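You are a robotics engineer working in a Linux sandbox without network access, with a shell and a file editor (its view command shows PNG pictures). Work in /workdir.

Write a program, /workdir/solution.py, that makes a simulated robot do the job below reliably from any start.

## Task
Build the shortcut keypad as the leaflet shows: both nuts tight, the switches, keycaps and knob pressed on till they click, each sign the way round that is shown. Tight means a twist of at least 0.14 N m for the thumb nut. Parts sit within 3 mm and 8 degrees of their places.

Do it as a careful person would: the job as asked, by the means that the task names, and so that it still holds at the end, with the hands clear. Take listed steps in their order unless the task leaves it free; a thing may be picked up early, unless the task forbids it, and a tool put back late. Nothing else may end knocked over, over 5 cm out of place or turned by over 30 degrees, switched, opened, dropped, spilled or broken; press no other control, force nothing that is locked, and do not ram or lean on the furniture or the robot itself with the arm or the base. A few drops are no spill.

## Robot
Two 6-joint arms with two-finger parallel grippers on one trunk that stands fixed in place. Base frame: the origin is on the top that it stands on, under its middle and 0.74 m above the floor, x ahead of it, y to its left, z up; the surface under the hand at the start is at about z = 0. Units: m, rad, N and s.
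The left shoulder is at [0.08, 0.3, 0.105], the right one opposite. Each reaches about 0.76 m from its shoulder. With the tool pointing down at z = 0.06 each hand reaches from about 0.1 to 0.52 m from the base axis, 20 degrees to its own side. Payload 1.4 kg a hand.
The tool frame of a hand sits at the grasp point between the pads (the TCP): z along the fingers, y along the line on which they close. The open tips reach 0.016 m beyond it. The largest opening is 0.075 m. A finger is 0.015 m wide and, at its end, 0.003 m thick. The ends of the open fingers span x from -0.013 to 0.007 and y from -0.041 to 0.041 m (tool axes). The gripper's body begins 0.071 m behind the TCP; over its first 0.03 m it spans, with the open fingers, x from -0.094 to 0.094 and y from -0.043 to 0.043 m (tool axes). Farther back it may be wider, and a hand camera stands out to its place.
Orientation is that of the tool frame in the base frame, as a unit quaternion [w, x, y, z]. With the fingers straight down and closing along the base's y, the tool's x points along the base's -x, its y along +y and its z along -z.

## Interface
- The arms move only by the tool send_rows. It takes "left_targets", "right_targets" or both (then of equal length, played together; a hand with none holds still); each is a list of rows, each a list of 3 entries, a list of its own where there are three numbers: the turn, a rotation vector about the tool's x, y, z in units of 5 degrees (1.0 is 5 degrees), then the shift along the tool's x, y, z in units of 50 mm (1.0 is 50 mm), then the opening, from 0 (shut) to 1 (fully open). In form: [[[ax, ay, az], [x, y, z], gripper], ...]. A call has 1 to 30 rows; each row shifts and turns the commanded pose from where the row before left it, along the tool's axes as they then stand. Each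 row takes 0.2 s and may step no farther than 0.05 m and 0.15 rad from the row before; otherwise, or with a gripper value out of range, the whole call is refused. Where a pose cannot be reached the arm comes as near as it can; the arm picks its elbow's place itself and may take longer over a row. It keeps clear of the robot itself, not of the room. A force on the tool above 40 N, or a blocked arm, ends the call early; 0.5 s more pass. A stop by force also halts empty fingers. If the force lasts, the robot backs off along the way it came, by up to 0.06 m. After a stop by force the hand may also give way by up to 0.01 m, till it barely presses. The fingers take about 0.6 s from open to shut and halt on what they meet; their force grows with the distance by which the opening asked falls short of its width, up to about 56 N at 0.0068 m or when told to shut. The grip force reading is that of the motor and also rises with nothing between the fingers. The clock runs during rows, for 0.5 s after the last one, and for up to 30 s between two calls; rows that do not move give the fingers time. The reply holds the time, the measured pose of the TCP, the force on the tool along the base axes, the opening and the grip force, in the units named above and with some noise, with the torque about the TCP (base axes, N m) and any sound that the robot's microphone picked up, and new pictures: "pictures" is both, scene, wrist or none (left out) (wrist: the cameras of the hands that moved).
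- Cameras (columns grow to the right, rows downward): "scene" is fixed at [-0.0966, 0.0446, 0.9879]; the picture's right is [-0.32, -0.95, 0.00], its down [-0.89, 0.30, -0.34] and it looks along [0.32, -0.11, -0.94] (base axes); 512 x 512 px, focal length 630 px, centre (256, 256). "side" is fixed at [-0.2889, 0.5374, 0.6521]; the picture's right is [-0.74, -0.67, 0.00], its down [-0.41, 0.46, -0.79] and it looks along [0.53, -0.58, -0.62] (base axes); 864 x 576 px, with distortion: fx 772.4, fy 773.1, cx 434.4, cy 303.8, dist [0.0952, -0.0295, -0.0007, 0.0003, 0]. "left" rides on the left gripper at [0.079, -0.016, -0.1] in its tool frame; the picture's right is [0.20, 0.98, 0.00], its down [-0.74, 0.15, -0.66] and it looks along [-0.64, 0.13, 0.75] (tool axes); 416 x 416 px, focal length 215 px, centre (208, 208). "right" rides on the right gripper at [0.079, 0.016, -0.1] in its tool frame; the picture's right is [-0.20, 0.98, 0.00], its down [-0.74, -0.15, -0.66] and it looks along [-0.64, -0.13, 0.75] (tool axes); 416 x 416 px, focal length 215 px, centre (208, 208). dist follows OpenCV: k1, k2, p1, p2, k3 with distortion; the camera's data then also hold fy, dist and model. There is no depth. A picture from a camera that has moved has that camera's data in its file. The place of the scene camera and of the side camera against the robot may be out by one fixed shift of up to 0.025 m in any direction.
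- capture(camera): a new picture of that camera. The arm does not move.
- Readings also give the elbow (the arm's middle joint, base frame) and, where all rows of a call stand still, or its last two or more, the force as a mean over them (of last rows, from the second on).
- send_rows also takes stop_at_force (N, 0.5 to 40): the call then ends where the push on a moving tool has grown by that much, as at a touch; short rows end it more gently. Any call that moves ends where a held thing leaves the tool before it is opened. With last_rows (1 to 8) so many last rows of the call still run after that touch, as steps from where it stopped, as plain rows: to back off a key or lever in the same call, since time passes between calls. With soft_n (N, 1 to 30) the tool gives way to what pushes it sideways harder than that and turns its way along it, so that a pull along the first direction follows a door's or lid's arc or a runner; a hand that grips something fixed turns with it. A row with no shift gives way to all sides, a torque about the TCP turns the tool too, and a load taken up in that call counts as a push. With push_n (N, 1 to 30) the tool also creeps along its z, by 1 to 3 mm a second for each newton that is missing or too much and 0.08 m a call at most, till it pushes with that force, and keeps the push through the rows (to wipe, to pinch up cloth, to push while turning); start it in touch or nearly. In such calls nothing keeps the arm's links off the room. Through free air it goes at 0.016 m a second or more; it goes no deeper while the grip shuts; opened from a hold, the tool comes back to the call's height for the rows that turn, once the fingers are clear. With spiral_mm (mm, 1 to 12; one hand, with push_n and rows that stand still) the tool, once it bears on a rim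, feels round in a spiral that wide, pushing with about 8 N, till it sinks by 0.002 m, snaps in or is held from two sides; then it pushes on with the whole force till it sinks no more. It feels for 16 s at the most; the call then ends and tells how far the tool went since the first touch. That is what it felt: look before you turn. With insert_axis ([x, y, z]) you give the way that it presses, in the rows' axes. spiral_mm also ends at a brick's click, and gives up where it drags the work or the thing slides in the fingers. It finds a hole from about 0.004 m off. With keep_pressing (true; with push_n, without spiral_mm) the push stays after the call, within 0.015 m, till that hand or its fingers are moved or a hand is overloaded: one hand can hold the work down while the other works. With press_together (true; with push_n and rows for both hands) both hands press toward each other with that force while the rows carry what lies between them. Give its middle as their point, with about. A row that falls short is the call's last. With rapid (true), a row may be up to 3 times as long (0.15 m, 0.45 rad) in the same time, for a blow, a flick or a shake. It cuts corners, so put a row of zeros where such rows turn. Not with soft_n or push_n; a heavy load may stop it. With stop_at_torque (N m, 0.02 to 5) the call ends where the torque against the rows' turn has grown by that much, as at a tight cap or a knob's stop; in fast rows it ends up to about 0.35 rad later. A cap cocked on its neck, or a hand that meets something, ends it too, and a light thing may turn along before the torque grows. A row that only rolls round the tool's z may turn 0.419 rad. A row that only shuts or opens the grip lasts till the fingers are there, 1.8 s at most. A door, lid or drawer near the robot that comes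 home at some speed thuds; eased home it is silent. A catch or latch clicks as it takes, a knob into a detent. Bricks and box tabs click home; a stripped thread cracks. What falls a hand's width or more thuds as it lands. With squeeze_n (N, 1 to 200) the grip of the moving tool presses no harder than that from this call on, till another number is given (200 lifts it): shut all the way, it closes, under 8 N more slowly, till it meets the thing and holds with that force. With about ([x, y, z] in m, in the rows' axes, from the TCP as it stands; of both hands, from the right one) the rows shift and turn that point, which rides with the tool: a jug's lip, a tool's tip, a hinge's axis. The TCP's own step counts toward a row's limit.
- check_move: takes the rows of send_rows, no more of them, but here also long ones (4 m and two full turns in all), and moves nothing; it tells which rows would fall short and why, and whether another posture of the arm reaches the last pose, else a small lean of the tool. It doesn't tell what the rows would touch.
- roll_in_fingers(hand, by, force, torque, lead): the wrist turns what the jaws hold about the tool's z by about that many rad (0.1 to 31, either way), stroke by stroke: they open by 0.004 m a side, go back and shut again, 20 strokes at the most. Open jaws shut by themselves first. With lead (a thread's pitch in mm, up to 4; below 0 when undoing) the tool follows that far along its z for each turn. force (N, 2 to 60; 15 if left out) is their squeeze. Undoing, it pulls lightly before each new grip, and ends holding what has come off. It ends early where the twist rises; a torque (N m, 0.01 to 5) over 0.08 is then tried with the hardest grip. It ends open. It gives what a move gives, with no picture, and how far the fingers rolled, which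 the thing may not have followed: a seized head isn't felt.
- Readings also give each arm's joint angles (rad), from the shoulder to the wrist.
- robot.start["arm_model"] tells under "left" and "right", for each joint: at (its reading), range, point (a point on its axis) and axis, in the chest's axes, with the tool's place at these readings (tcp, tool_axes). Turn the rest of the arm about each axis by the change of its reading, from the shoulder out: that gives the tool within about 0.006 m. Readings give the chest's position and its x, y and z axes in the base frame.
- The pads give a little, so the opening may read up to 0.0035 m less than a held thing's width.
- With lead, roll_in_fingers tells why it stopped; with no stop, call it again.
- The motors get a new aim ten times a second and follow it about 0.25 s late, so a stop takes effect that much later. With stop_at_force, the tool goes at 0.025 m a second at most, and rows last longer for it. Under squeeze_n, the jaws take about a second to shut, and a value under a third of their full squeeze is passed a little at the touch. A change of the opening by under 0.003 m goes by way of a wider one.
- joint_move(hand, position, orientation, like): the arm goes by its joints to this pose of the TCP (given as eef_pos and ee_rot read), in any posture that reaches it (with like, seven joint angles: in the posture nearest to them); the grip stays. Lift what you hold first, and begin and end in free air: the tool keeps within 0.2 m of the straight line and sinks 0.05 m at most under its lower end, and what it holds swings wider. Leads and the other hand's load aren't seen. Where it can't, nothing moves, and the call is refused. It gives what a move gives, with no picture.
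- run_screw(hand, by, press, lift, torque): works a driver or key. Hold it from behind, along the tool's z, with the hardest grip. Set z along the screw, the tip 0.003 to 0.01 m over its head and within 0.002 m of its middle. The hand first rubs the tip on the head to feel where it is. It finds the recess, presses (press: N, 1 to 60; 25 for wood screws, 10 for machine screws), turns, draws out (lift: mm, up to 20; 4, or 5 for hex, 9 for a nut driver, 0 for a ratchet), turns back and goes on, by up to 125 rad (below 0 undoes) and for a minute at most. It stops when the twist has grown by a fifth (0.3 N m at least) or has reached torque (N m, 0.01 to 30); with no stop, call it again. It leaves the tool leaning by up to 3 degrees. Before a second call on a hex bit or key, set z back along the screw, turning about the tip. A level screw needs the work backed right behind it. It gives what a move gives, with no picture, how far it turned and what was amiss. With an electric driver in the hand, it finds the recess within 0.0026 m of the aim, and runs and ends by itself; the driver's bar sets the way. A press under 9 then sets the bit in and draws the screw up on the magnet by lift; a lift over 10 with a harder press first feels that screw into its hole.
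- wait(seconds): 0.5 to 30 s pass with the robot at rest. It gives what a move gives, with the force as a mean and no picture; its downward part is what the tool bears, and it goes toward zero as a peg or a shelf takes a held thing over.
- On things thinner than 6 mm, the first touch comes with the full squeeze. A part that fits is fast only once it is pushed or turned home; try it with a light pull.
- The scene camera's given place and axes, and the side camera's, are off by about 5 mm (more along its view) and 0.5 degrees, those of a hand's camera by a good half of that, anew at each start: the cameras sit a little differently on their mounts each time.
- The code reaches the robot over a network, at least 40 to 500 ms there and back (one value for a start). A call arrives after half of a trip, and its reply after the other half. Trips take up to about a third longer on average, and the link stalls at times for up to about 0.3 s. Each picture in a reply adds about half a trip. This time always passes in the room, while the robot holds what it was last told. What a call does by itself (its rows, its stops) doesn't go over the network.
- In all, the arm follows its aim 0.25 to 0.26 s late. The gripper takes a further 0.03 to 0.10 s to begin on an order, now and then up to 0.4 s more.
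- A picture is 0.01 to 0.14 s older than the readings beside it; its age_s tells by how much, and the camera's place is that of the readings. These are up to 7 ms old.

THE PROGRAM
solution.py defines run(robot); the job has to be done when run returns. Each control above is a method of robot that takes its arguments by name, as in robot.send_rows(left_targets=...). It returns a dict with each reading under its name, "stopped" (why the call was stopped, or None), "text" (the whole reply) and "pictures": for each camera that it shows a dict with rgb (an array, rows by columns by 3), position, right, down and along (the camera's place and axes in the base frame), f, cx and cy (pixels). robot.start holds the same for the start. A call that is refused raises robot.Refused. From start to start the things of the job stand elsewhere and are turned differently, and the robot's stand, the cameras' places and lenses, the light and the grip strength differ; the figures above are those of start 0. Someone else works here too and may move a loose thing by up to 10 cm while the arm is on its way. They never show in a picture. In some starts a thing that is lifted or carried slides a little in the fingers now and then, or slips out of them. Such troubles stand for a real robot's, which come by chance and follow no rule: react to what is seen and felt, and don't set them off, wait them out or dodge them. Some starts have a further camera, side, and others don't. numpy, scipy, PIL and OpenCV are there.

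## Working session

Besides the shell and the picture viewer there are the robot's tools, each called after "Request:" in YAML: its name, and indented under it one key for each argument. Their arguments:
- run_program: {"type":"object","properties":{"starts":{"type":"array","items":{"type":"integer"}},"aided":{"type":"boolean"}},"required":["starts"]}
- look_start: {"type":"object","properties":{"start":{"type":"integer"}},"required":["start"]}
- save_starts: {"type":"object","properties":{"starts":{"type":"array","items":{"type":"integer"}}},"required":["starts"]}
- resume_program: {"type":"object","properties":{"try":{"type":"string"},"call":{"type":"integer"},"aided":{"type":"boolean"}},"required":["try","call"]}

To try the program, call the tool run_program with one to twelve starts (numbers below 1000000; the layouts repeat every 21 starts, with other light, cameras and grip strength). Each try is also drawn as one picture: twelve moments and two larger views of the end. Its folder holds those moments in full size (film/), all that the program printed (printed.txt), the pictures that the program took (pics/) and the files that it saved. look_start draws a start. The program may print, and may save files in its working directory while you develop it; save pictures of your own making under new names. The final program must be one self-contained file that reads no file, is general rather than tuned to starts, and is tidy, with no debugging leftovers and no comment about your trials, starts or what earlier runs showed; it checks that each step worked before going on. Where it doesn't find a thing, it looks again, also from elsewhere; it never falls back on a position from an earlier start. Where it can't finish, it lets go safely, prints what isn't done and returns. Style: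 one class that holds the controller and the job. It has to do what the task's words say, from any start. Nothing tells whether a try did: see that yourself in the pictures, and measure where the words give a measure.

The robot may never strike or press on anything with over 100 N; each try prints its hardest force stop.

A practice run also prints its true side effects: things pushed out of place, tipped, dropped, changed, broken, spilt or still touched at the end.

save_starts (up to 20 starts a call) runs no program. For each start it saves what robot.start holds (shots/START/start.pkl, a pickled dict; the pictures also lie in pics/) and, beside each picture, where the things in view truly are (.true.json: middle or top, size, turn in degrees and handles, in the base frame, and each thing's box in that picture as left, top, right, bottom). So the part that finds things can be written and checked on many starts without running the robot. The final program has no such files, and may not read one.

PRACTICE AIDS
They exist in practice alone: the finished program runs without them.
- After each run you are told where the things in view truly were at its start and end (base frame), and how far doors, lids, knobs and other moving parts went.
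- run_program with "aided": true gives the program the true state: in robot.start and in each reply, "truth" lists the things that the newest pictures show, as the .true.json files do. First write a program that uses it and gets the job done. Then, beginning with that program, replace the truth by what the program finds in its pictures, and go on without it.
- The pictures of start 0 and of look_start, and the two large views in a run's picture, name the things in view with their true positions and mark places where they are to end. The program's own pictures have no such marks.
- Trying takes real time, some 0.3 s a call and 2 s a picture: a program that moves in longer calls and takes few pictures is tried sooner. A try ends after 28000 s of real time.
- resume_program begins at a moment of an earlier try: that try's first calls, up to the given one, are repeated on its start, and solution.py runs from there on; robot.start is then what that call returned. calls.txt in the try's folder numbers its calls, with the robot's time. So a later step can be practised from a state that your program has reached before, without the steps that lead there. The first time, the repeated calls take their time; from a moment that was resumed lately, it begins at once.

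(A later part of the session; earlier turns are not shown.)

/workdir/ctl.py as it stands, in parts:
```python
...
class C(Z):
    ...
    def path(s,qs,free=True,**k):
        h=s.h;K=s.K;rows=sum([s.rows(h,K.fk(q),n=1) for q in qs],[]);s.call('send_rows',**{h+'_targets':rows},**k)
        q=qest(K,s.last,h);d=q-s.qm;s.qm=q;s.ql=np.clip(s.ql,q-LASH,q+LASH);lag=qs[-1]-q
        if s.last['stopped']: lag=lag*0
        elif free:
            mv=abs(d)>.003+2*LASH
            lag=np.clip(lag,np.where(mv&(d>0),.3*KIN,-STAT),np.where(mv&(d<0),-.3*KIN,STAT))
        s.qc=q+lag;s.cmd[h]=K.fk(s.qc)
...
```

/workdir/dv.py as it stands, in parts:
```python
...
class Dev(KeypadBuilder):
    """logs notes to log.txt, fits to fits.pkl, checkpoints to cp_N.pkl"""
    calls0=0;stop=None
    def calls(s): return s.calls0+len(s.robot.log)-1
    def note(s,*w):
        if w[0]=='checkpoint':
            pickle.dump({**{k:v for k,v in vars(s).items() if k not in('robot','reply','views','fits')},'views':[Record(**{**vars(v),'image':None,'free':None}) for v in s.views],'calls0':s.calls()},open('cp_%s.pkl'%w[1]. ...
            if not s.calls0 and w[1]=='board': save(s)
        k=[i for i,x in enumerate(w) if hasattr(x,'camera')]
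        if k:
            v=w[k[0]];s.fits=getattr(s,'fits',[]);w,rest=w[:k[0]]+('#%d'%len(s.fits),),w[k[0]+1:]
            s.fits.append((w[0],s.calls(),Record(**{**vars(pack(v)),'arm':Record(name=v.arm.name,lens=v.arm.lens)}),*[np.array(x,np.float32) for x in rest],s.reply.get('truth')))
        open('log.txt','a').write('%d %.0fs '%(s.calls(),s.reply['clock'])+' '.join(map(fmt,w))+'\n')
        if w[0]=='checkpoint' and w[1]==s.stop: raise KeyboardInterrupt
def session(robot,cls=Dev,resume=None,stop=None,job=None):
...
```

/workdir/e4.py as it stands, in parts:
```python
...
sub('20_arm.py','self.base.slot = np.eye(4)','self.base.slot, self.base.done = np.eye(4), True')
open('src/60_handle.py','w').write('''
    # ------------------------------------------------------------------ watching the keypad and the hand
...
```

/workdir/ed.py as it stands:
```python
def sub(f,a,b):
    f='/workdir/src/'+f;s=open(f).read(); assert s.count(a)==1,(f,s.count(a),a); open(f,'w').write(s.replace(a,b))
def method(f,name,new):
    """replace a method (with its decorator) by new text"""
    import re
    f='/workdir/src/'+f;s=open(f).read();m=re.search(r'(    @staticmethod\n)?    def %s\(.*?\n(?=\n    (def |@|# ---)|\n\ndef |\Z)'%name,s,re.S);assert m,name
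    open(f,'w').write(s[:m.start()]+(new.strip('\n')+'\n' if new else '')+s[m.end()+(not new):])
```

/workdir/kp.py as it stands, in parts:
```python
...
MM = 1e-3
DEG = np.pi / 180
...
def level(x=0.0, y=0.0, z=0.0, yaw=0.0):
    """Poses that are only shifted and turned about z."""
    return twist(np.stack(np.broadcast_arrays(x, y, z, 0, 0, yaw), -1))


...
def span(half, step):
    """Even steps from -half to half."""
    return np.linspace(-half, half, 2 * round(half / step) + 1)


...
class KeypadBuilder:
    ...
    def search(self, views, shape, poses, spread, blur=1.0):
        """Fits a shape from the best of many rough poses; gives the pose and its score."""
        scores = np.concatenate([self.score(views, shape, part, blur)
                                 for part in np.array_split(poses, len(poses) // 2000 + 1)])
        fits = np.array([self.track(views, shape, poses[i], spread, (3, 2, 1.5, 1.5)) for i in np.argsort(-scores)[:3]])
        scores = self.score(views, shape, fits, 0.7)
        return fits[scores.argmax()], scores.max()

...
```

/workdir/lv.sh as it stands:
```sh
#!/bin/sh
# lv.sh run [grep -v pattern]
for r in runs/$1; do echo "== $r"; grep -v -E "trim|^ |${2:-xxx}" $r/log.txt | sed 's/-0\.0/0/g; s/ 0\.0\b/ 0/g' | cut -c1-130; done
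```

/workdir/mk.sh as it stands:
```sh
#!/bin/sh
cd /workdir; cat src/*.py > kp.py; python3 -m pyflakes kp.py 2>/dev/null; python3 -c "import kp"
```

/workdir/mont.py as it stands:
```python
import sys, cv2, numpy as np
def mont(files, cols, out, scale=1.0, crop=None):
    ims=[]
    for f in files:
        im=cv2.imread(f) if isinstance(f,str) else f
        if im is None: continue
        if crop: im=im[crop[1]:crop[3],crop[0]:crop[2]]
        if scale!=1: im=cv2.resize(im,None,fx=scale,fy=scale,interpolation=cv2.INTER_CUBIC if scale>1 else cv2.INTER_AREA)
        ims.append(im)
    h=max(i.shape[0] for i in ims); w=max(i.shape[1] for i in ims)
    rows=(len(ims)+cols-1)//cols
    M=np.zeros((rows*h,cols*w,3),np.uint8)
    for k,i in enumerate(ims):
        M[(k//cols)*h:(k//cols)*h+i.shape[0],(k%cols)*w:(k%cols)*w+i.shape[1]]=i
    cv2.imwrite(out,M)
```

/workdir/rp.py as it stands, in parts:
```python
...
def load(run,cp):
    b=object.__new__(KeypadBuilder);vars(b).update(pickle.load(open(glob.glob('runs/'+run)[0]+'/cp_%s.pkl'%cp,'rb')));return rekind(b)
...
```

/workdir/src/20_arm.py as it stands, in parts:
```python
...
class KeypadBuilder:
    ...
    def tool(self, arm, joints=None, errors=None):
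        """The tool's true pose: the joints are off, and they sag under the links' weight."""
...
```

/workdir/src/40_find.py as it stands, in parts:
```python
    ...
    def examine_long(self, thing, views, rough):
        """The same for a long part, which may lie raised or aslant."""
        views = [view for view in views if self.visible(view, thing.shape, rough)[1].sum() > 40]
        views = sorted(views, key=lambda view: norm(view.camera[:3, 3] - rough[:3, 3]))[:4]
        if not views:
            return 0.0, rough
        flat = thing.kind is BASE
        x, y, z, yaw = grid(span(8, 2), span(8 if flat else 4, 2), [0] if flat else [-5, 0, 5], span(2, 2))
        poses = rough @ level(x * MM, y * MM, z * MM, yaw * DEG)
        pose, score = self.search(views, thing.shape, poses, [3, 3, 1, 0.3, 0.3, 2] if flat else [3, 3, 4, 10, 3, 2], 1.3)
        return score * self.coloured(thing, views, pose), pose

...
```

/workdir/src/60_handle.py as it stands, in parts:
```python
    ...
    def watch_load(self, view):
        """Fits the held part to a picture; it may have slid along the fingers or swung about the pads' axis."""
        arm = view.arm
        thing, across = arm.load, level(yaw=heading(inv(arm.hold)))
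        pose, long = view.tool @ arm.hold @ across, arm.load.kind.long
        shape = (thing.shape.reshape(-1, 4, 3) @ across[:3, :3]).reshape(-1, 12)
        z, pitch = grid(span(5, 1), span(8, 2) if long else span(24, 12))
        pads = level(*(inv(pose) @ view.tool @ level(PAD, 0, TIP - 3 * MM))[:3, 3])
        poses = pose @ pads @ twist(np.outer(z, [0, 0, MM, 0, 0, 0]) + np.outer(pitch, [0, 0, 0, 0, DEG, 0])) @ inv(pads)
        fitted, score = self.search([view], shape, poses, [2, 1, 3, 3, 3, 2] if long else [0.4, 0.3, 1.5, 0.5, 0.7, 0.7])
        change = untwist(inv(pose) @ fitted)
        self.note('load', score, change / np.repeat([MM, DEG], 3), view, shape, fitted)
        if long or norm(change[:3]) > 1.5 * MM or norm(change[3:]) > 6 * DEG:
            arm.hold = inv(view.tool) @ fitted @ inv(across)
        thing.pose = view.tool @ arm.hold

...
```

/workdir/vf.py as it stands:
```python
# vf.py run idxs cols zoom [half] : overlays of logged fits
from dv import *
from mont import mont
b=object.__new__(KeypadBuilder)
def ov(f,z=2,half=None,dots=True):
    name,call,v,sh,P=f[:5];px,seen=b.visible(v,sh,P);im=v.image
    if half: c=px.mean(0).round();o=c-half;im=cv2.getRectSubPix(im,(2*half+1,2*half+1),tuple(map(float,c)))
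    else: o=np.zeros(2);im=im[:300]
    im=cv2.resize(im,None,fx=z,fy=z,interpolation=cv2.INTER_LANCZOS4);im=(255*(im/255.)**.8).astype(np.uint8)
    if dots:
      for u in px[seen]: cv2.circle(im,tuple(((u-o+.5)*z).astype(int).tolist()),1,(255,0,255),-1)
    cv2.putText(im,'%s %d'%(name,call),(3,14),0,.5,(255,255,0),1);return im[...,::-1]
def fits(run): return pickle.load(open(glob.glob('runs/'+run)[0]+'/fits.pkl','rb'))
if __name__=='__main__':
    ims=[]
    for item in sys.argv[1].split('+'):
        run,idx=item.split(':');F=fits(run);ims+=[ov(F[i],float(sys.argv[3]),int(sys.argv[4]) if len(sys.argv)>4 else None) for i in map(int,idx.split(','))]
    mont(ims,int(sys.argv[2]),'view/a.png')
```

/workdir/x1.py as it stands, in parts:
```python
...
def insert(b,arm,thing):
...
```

```bash
cd /workdir; ./lv.sh '052*' 'keypad|confirm'
```

```text
== runs/052_start68
220 656s window left 35 6.3
226 667s descend 0.14 4.0 4.3
242 693s descend 0.23 4.0 4.2
250 708s descend 09 4.0 7.5
251 710s press_on [-0.1 3.3 -0.4] [2.6, 0.1, 5.1] []
253 712s off []
259 723s descend -0.31 4.0 7.0
260 726s press_on [0.6 -2.5 -0.9] [3.0, 0, 6.4] []
262 728s off []
263 728s window left 35 6.3
270 740s descend -0.33 4.0 6.5
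277 751s stroke 7.0 21.0 [-1.5 0.3 -0.4] -1.0 True
286 762s draw [0.0 15.0 24.0 19.0 25.0 33.0 36.0] 20.3
288 764s checkpoint red switch
290 764s plan red switch left True 3.9 0.00 2 [223.5 382.2]
299 779s descend 0.72 4.0 4.8
307 790s descend -1.5 4.0 5.1
311 795s before 0.42 [-0.3 0.3 -0.2 0 0 0.3] #7
312 797s gap 14.8 [0.4 -1.6 -0.2]
315 802s load 0.35 [-2.2 -0.3 -4.1 0.1 12.1 0.1] #8
318 807s aligned [2.1 -0.2 5.4 -0.7 -3.4 -0.8]
320 810s bear 1.5 [2.0 -2.7 -2.4 -0.8 -0.4 -0.2] 1.4
321 812s bear 1 [1.1 -1.4 -0.5 -0.2 -0.2 -0.3] -0.70
322 814s bear 11 [-0.1 -2.6 -3.5 -1.0 0.3 -0.1] 13.3
323 815s eased [1.0 -1.8 -2.3 -0.5 0.3 -0.1] []
325 818s left []
330 823s descend 0.45 4.0 6.7
331 826s press_on [0 -1.5 -2.5] [-0.2, -0.9, 15.7] ['snap']
333 828s off ['snap']
333 828s STATE ['snap'] False [227. 384.] z20-35 t0
341 836s descend 0.15 4.0 7.7
342 838s press_on [0.2 -1.2 -1.6] [0.6, 1.1, 15.2] ['snap']
344 840s off ['snap']
344 840s checkpoint brown switch
348 840s plan brown switch left False 11.2 1.0 4 [360.0 60.0]
356 854s descend -0.50 4.0 5.2
359 858s before 0.35 [2.3 1.1 -0.1 0 0 3.7] #14
360 860s gap 14.6 [-4.2 0.1 -1.3]
369 871s plan brown switch left True 4.2 0.00 2 [235.3 287.8]
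373 878s descend -0.25 4.0 4.0
380 888s descend -1.4 4.0 4.2
391 899s before 0.39 [0.1 0.1 -0.3 0 0 -1.7] #17
392 900s gap 14.5 [0.8 0.8 0.9]
395 905s load 0.48 [-1.9 0.1 -0.7 -0.1 11.6 -0.2] #18
406 917s aligned [1.2 -2.0 5.3 -2.0 0.3 0.4]
408 920s bear 1.5 [0.2 -0.9 1.0 -0.1 0.7 0.5] 3.4
409 922s bear 1 [0.9 -0.4 -0.5 0 -0.4 -0.2] 0.20
410 924s bear 11 [1.5 1.0 -0.5 0.1 -0.5 -0.4] 14.4
411 925s eased [0.9 0.2 0.6 -0.1 0 -0.3] []
413 928s left []
420 936s descend 0.06 4.0 8.3
421 938s press_on [0.3 2.4 -1.7] [0.9, 0.2, 15.8] ['snap']
423 940s off ['snap']
423 940s STATE ['snap'] False [238. 289.] z20-35 t0
430 947s descend 0.27 4.0 6.3
431 949s press_on [0.5 1.5 -1.4] [-0.2, -0.2, 15.8] ['snap']
433 951s off ['snap']
433 951s checkpoint teal keycap
435 951s plan teal keycap left True 2.3 0.00 2 [224.1 383.2]
441 964s descend -0.40 4.0 7.5
448 974s descend 0.13 4.0 5.3
452 978s before 0.48 [0.4 -0.1 -0.1 0 0 -0.4] #25
453 980s gap 16.9 [-1.4 1.1 -0.7]
456 985s load 0.48 [0.1 0.2 -0.3 -0.2 -0.4 -0.2] #26
464 993s aligned [0.2 1.8 4.2 2.6 0.3 1.0]
465 995s descend 4.2 4.0 3.3
465 995s sunk [0.7 -0.3 -4.5 -0.1 -0.1 1.3]
466 996s bear 8 [1.5 0 -1.3 -0.5 -0.4 0.5] 6.9
467 998s eased [1.1 -0.2 -0.8 -0.7 0.1 0.6] ['snap']
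469 1000s left ['snap']
469 1000s STATE ['snap'] False [227. 384.] z32-43 t0
478 1009s gripped 17.7 [0.3 0.3 34.7] 0.50 ['snap'] [227. 384.] z32-43 t0
479 1010s pull 2 [0.0 0.4 34.8] -1.9 [] [227. 384.] z32-43 t0
480 1011s pull 3 [-0.6 0.4 35.1] 0.30 ['pop'] [227. 384.] z32-43 t0
481 1012s pull 4 [-0.6 1.1 36.1] 0.50 [] [227. 384.] z33-44 t0
482 1013s pull 5 [-0.8 1.1 37.2] -1.0 [] [227. 385.] z34-45 t0
483 1015s back [0.9 0.3 36.0] 0.50 [] [227. 384.] z33-44 t0
484 1016s released [1.6 1.1 35.9] 0.80 [] [227. 384.] z33-44 t0
485 1017s RED [227. 384.] z20-35 t0 [227. 384.] z33-44 t0
490 1022s descend 0.17 4.0 6.5
491 1024s press_on [0.3 0.4 -1.5] [-0.9, -0.4, 14.9] ['snap']
493 1026s off ['snap']
```

```bash
cd /workdir; cat > q2.py <<'E'
import pickle,sys,glob,numpy as np
from scipy.spatial.transform import Rotation as R
run=glob.glob('runs/'+sys.argv[1])[0];L=pickle.load(open(run+'/log.pkl','rb'));off=int(sys.argv[2]);name=sys.argv[3]
for i in map(int,sys.argv[4].split(',')):
    r=L[i-off][2];t=[t for t in r.get('truth') or [] if name in t['name']]
    a=[a for a in('left','right') if a+'_targets' in L[i-off][1]][0];w,x,y,z=r[a+'_ee_rot']
    print(i,[(u['centre'],u['foot_top_z'],u['tilt']) for u in t],r[a+'_eef_pos'],np.degrees(R.from_quat([x,y,z,w]).as_matrix()[:2,2]).round(1))
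E
python3 q2.py '052*' 219 red 311,312,313,315,318,320,321,322,323,324,325; python3 q2.py '052*' 219 brown 391,392,393,395,406,408,409,410,411,413; python3 vf.py '052*:7,8,17,18' 4 8 30
```

```text
311 [([0.363, 0.407, 0.008], [0.0, 0.016], 0)] [0.3615, 0.4091, 0.0225] [-1.   0.1]
312 [([0.363, 0.408, 0.008], [0.0, 0.016], 0)] [0.3625, 0.4094, 0.0247] [-0.6  0.1]
313 [([0.363, 0.409, 0.037], [0.029, 0.045], 1)] [0.3626, 0.4093, 0.054] [-1.5 -0.3]
315 [([0.228, 0.387, 0.059], [0.051, 0.066], 0)] [0.2298, 0.3852, 0.0751] [-0.9  0.2]
318 [([0.227, 0.385, 0.041], [0.031, 0.051], 18)] [0.2294, 0.3781, 0.0566] [-5.1 17.2]
320 [([0.228, 0.382, 0.031], [0.021, 0.042], 19)] [0.2319, 0.3752, 0.0466] [-8.2 16.8]
321 [([0.226, 0.384, 0.032], [0.023, 0.042], 12)] [0.2278, 0.379, 0.0485] [-1.5 12. ]
322 [([0.226, 0.383, 0.028], [0.02, 0.037], 10)] [0.2284, 0.3764, 0.0431] [-2.  11.1]
323 [([0.227, 0.383, 0.029], [0.02, 0.038], 10)] [0.228, 0.3787, 0.0443] [-2.  11.6]
324 [([0.227, 0.384, 0.029], [0.021, 0.037], 0)] [0.2285, 0.3788, 0.044] [-1.9 11.7]
325 [([0.227, 0.384, 0.029], [0.021, 0.037], 0)] [0.2286, 0.3726, 0.065] [-2.  11.7]
391 [([0.365, 0.066, 0.008], [0.0, 0.016], 0)] [0.3633, 0.0624, 0.025] [-1.3  0.2]
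392 [([0.366, 0.064, 0.009], [0.002, 0.017], 1)] [0.3639, 0.0617, 0.0264] [-1.2  0.2]
393 [([0.365, 0.064, 0.037], [0.029, 0.045], 2)] [0.363, 0.0622, 0.0545] [-2.2  0.9]
395 [([0.241, 0.288, 0.06], [0.053, 0.068], 1)] [0.2401, 0.2851, 0.0767] [-0.8 -0. ]
406 [([0.24, 0.29, 0.038], [0.029, 0.047], 7)] [0.239, 0.2885, 0.055] [-4.5 -6.1]
408 [([0.239, 0.288, 0.032], [0.023, 0.041], 8)] [0.24, 0.2858, 0.0487] [-6.3 -6.8]
409 [([0.238, 0.289, 0.03], [0.021, 0.039], 11)] [0.2367, 0.2894, 0.0463] [  0.5 -11.3]
410 [([0.238, 0.29, 0.029], [0.02, 0.038], 11)] [0.2356, 0.2907, 0.044] [  0.3 -11.1]
411 [([0.238, 0.289, 0.029], [0.02, 0.038], 11)] [0.2361, 0.289, 0.045] [  0.5 -11.6]
413 [([0.238, 0.288, 0.029], [0.021, 0.037], 0)] [0.2368, 0.2936, 0.0675] [  0.7 -11.9]
```

View /workdir/view/a.png

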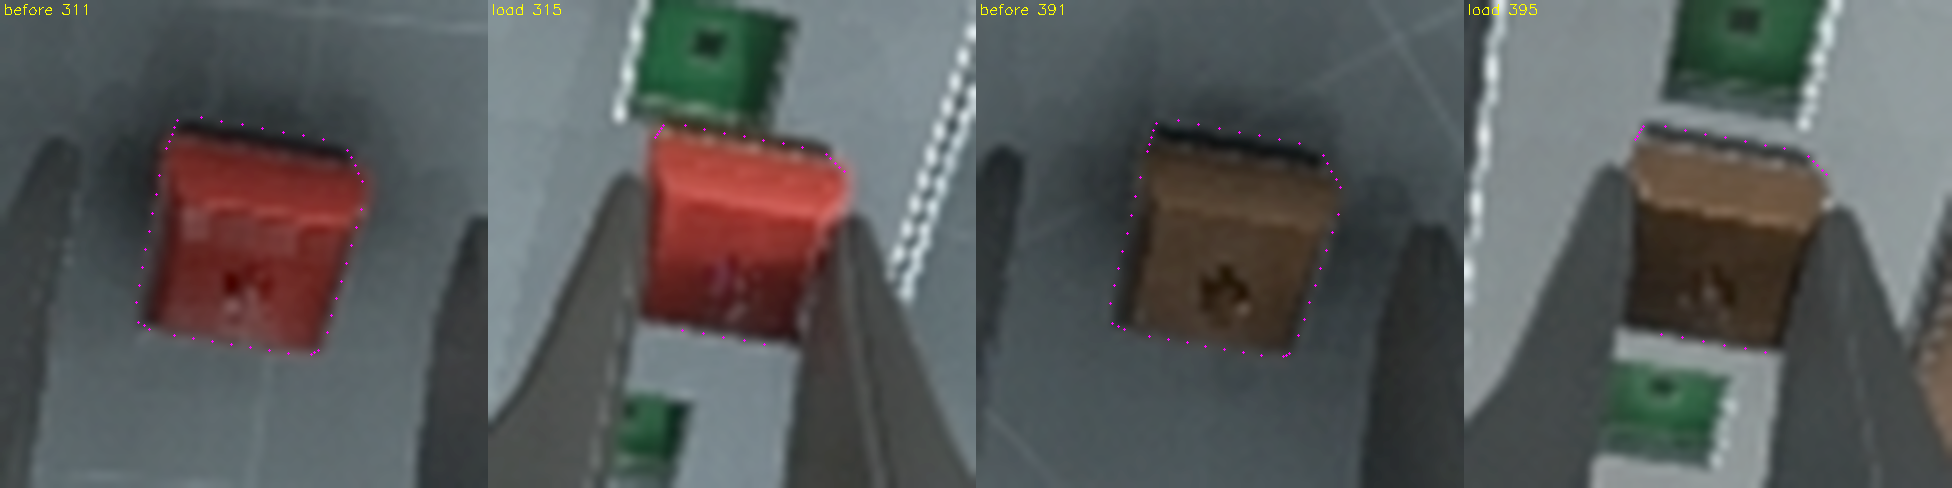

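```bash
cd /workdir
cat > e5.py <<'E'
from ed import *
sub('60_handle.py',"span(8, 2) if long else span(24, 12))","span(8 * long, 2))")
sub('60_handle.py',"if long or norm(change[:3]) > 1.5 * MM or norm(change[3:]) > 6 * DEG:","if long or norm(change[:3]) > 1.5 * MM:")
sub('40_find.py','''        poses = rough @ level(x * MM, y * MM, z * MM, yaw * DEG)
        pose, score = self.search(views, thing.shape, poses, [3, 3, 1, 0.3, 0.3, 2] if flat else [3, 3, 4, 10, 3, 2], 1.3)
''','''        spread = [3, 3, 1, 0.3, 0.3, 2] if flat else [3, 3, 4, 10, 3, 2]
        pose, score = self.search(views, thing.shape, rough @ level(x * MM, y * MM, z * MM, yaw * DEG), spread, 1.3)
        for pitch in (-24, 24) if not flat else ():
            other = self.search(views, thing.shape, pose @ level((pitch + span(2, 1)) * MM), spread)
            if other[1] > 1.05 * score:
                pose, score = other
                break
''')
E
python3 e5.py; ./mk.sh; python3 - <<'E'
s=open('/workdir/dv.py').read()
s=s.replace("        open('log.txt','a').write('%d %.0fs '","""        if w[0]=='checkpoint': s.cur=w[1]
        if w[0] in('load','sunk','eased','MISHAP','gap','left','aligned'):
            key=s.cur.replace('first ','').replace('second ','').split()[0];me=[t for t in s.things if t.name==s.cur]
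            T=[t for t in s.reply.get('truth') or [] if key in t['name']]
            if T and me and me[0].pose is not None:
                a=s.busy;p=(s.tool(a)[:3,3] if a else me[0].pose[:3,3]);t=min(T,key=lambda t:norm(np.array(t['centre'])-p))
                w=w+('| z%d-%d t%d'%(t['foot_top_z'][0]*1e3,t['foot_top_z'][1]*1e3,t['tilt']),)+((np.array(t['centre'][:2])*1e3,) if w[0]=='MISHAP' else ())
        if s.calls()>s.limit: raise KeyboardInterrupt
        open('log.txt','a').write('%d %.0fs '""")
s=s.replace("calls0=0;stop=None","calls0=0;stop=None;cur='';limit=1000")
open('/workdir/dv.py','w').write(s)
E
cat > solution.py <<'E'
import sys;sys.path.insert(0,'/workdir')
from dv import *
def run(robot): session(robot)
E
```

```text
(no output)
```

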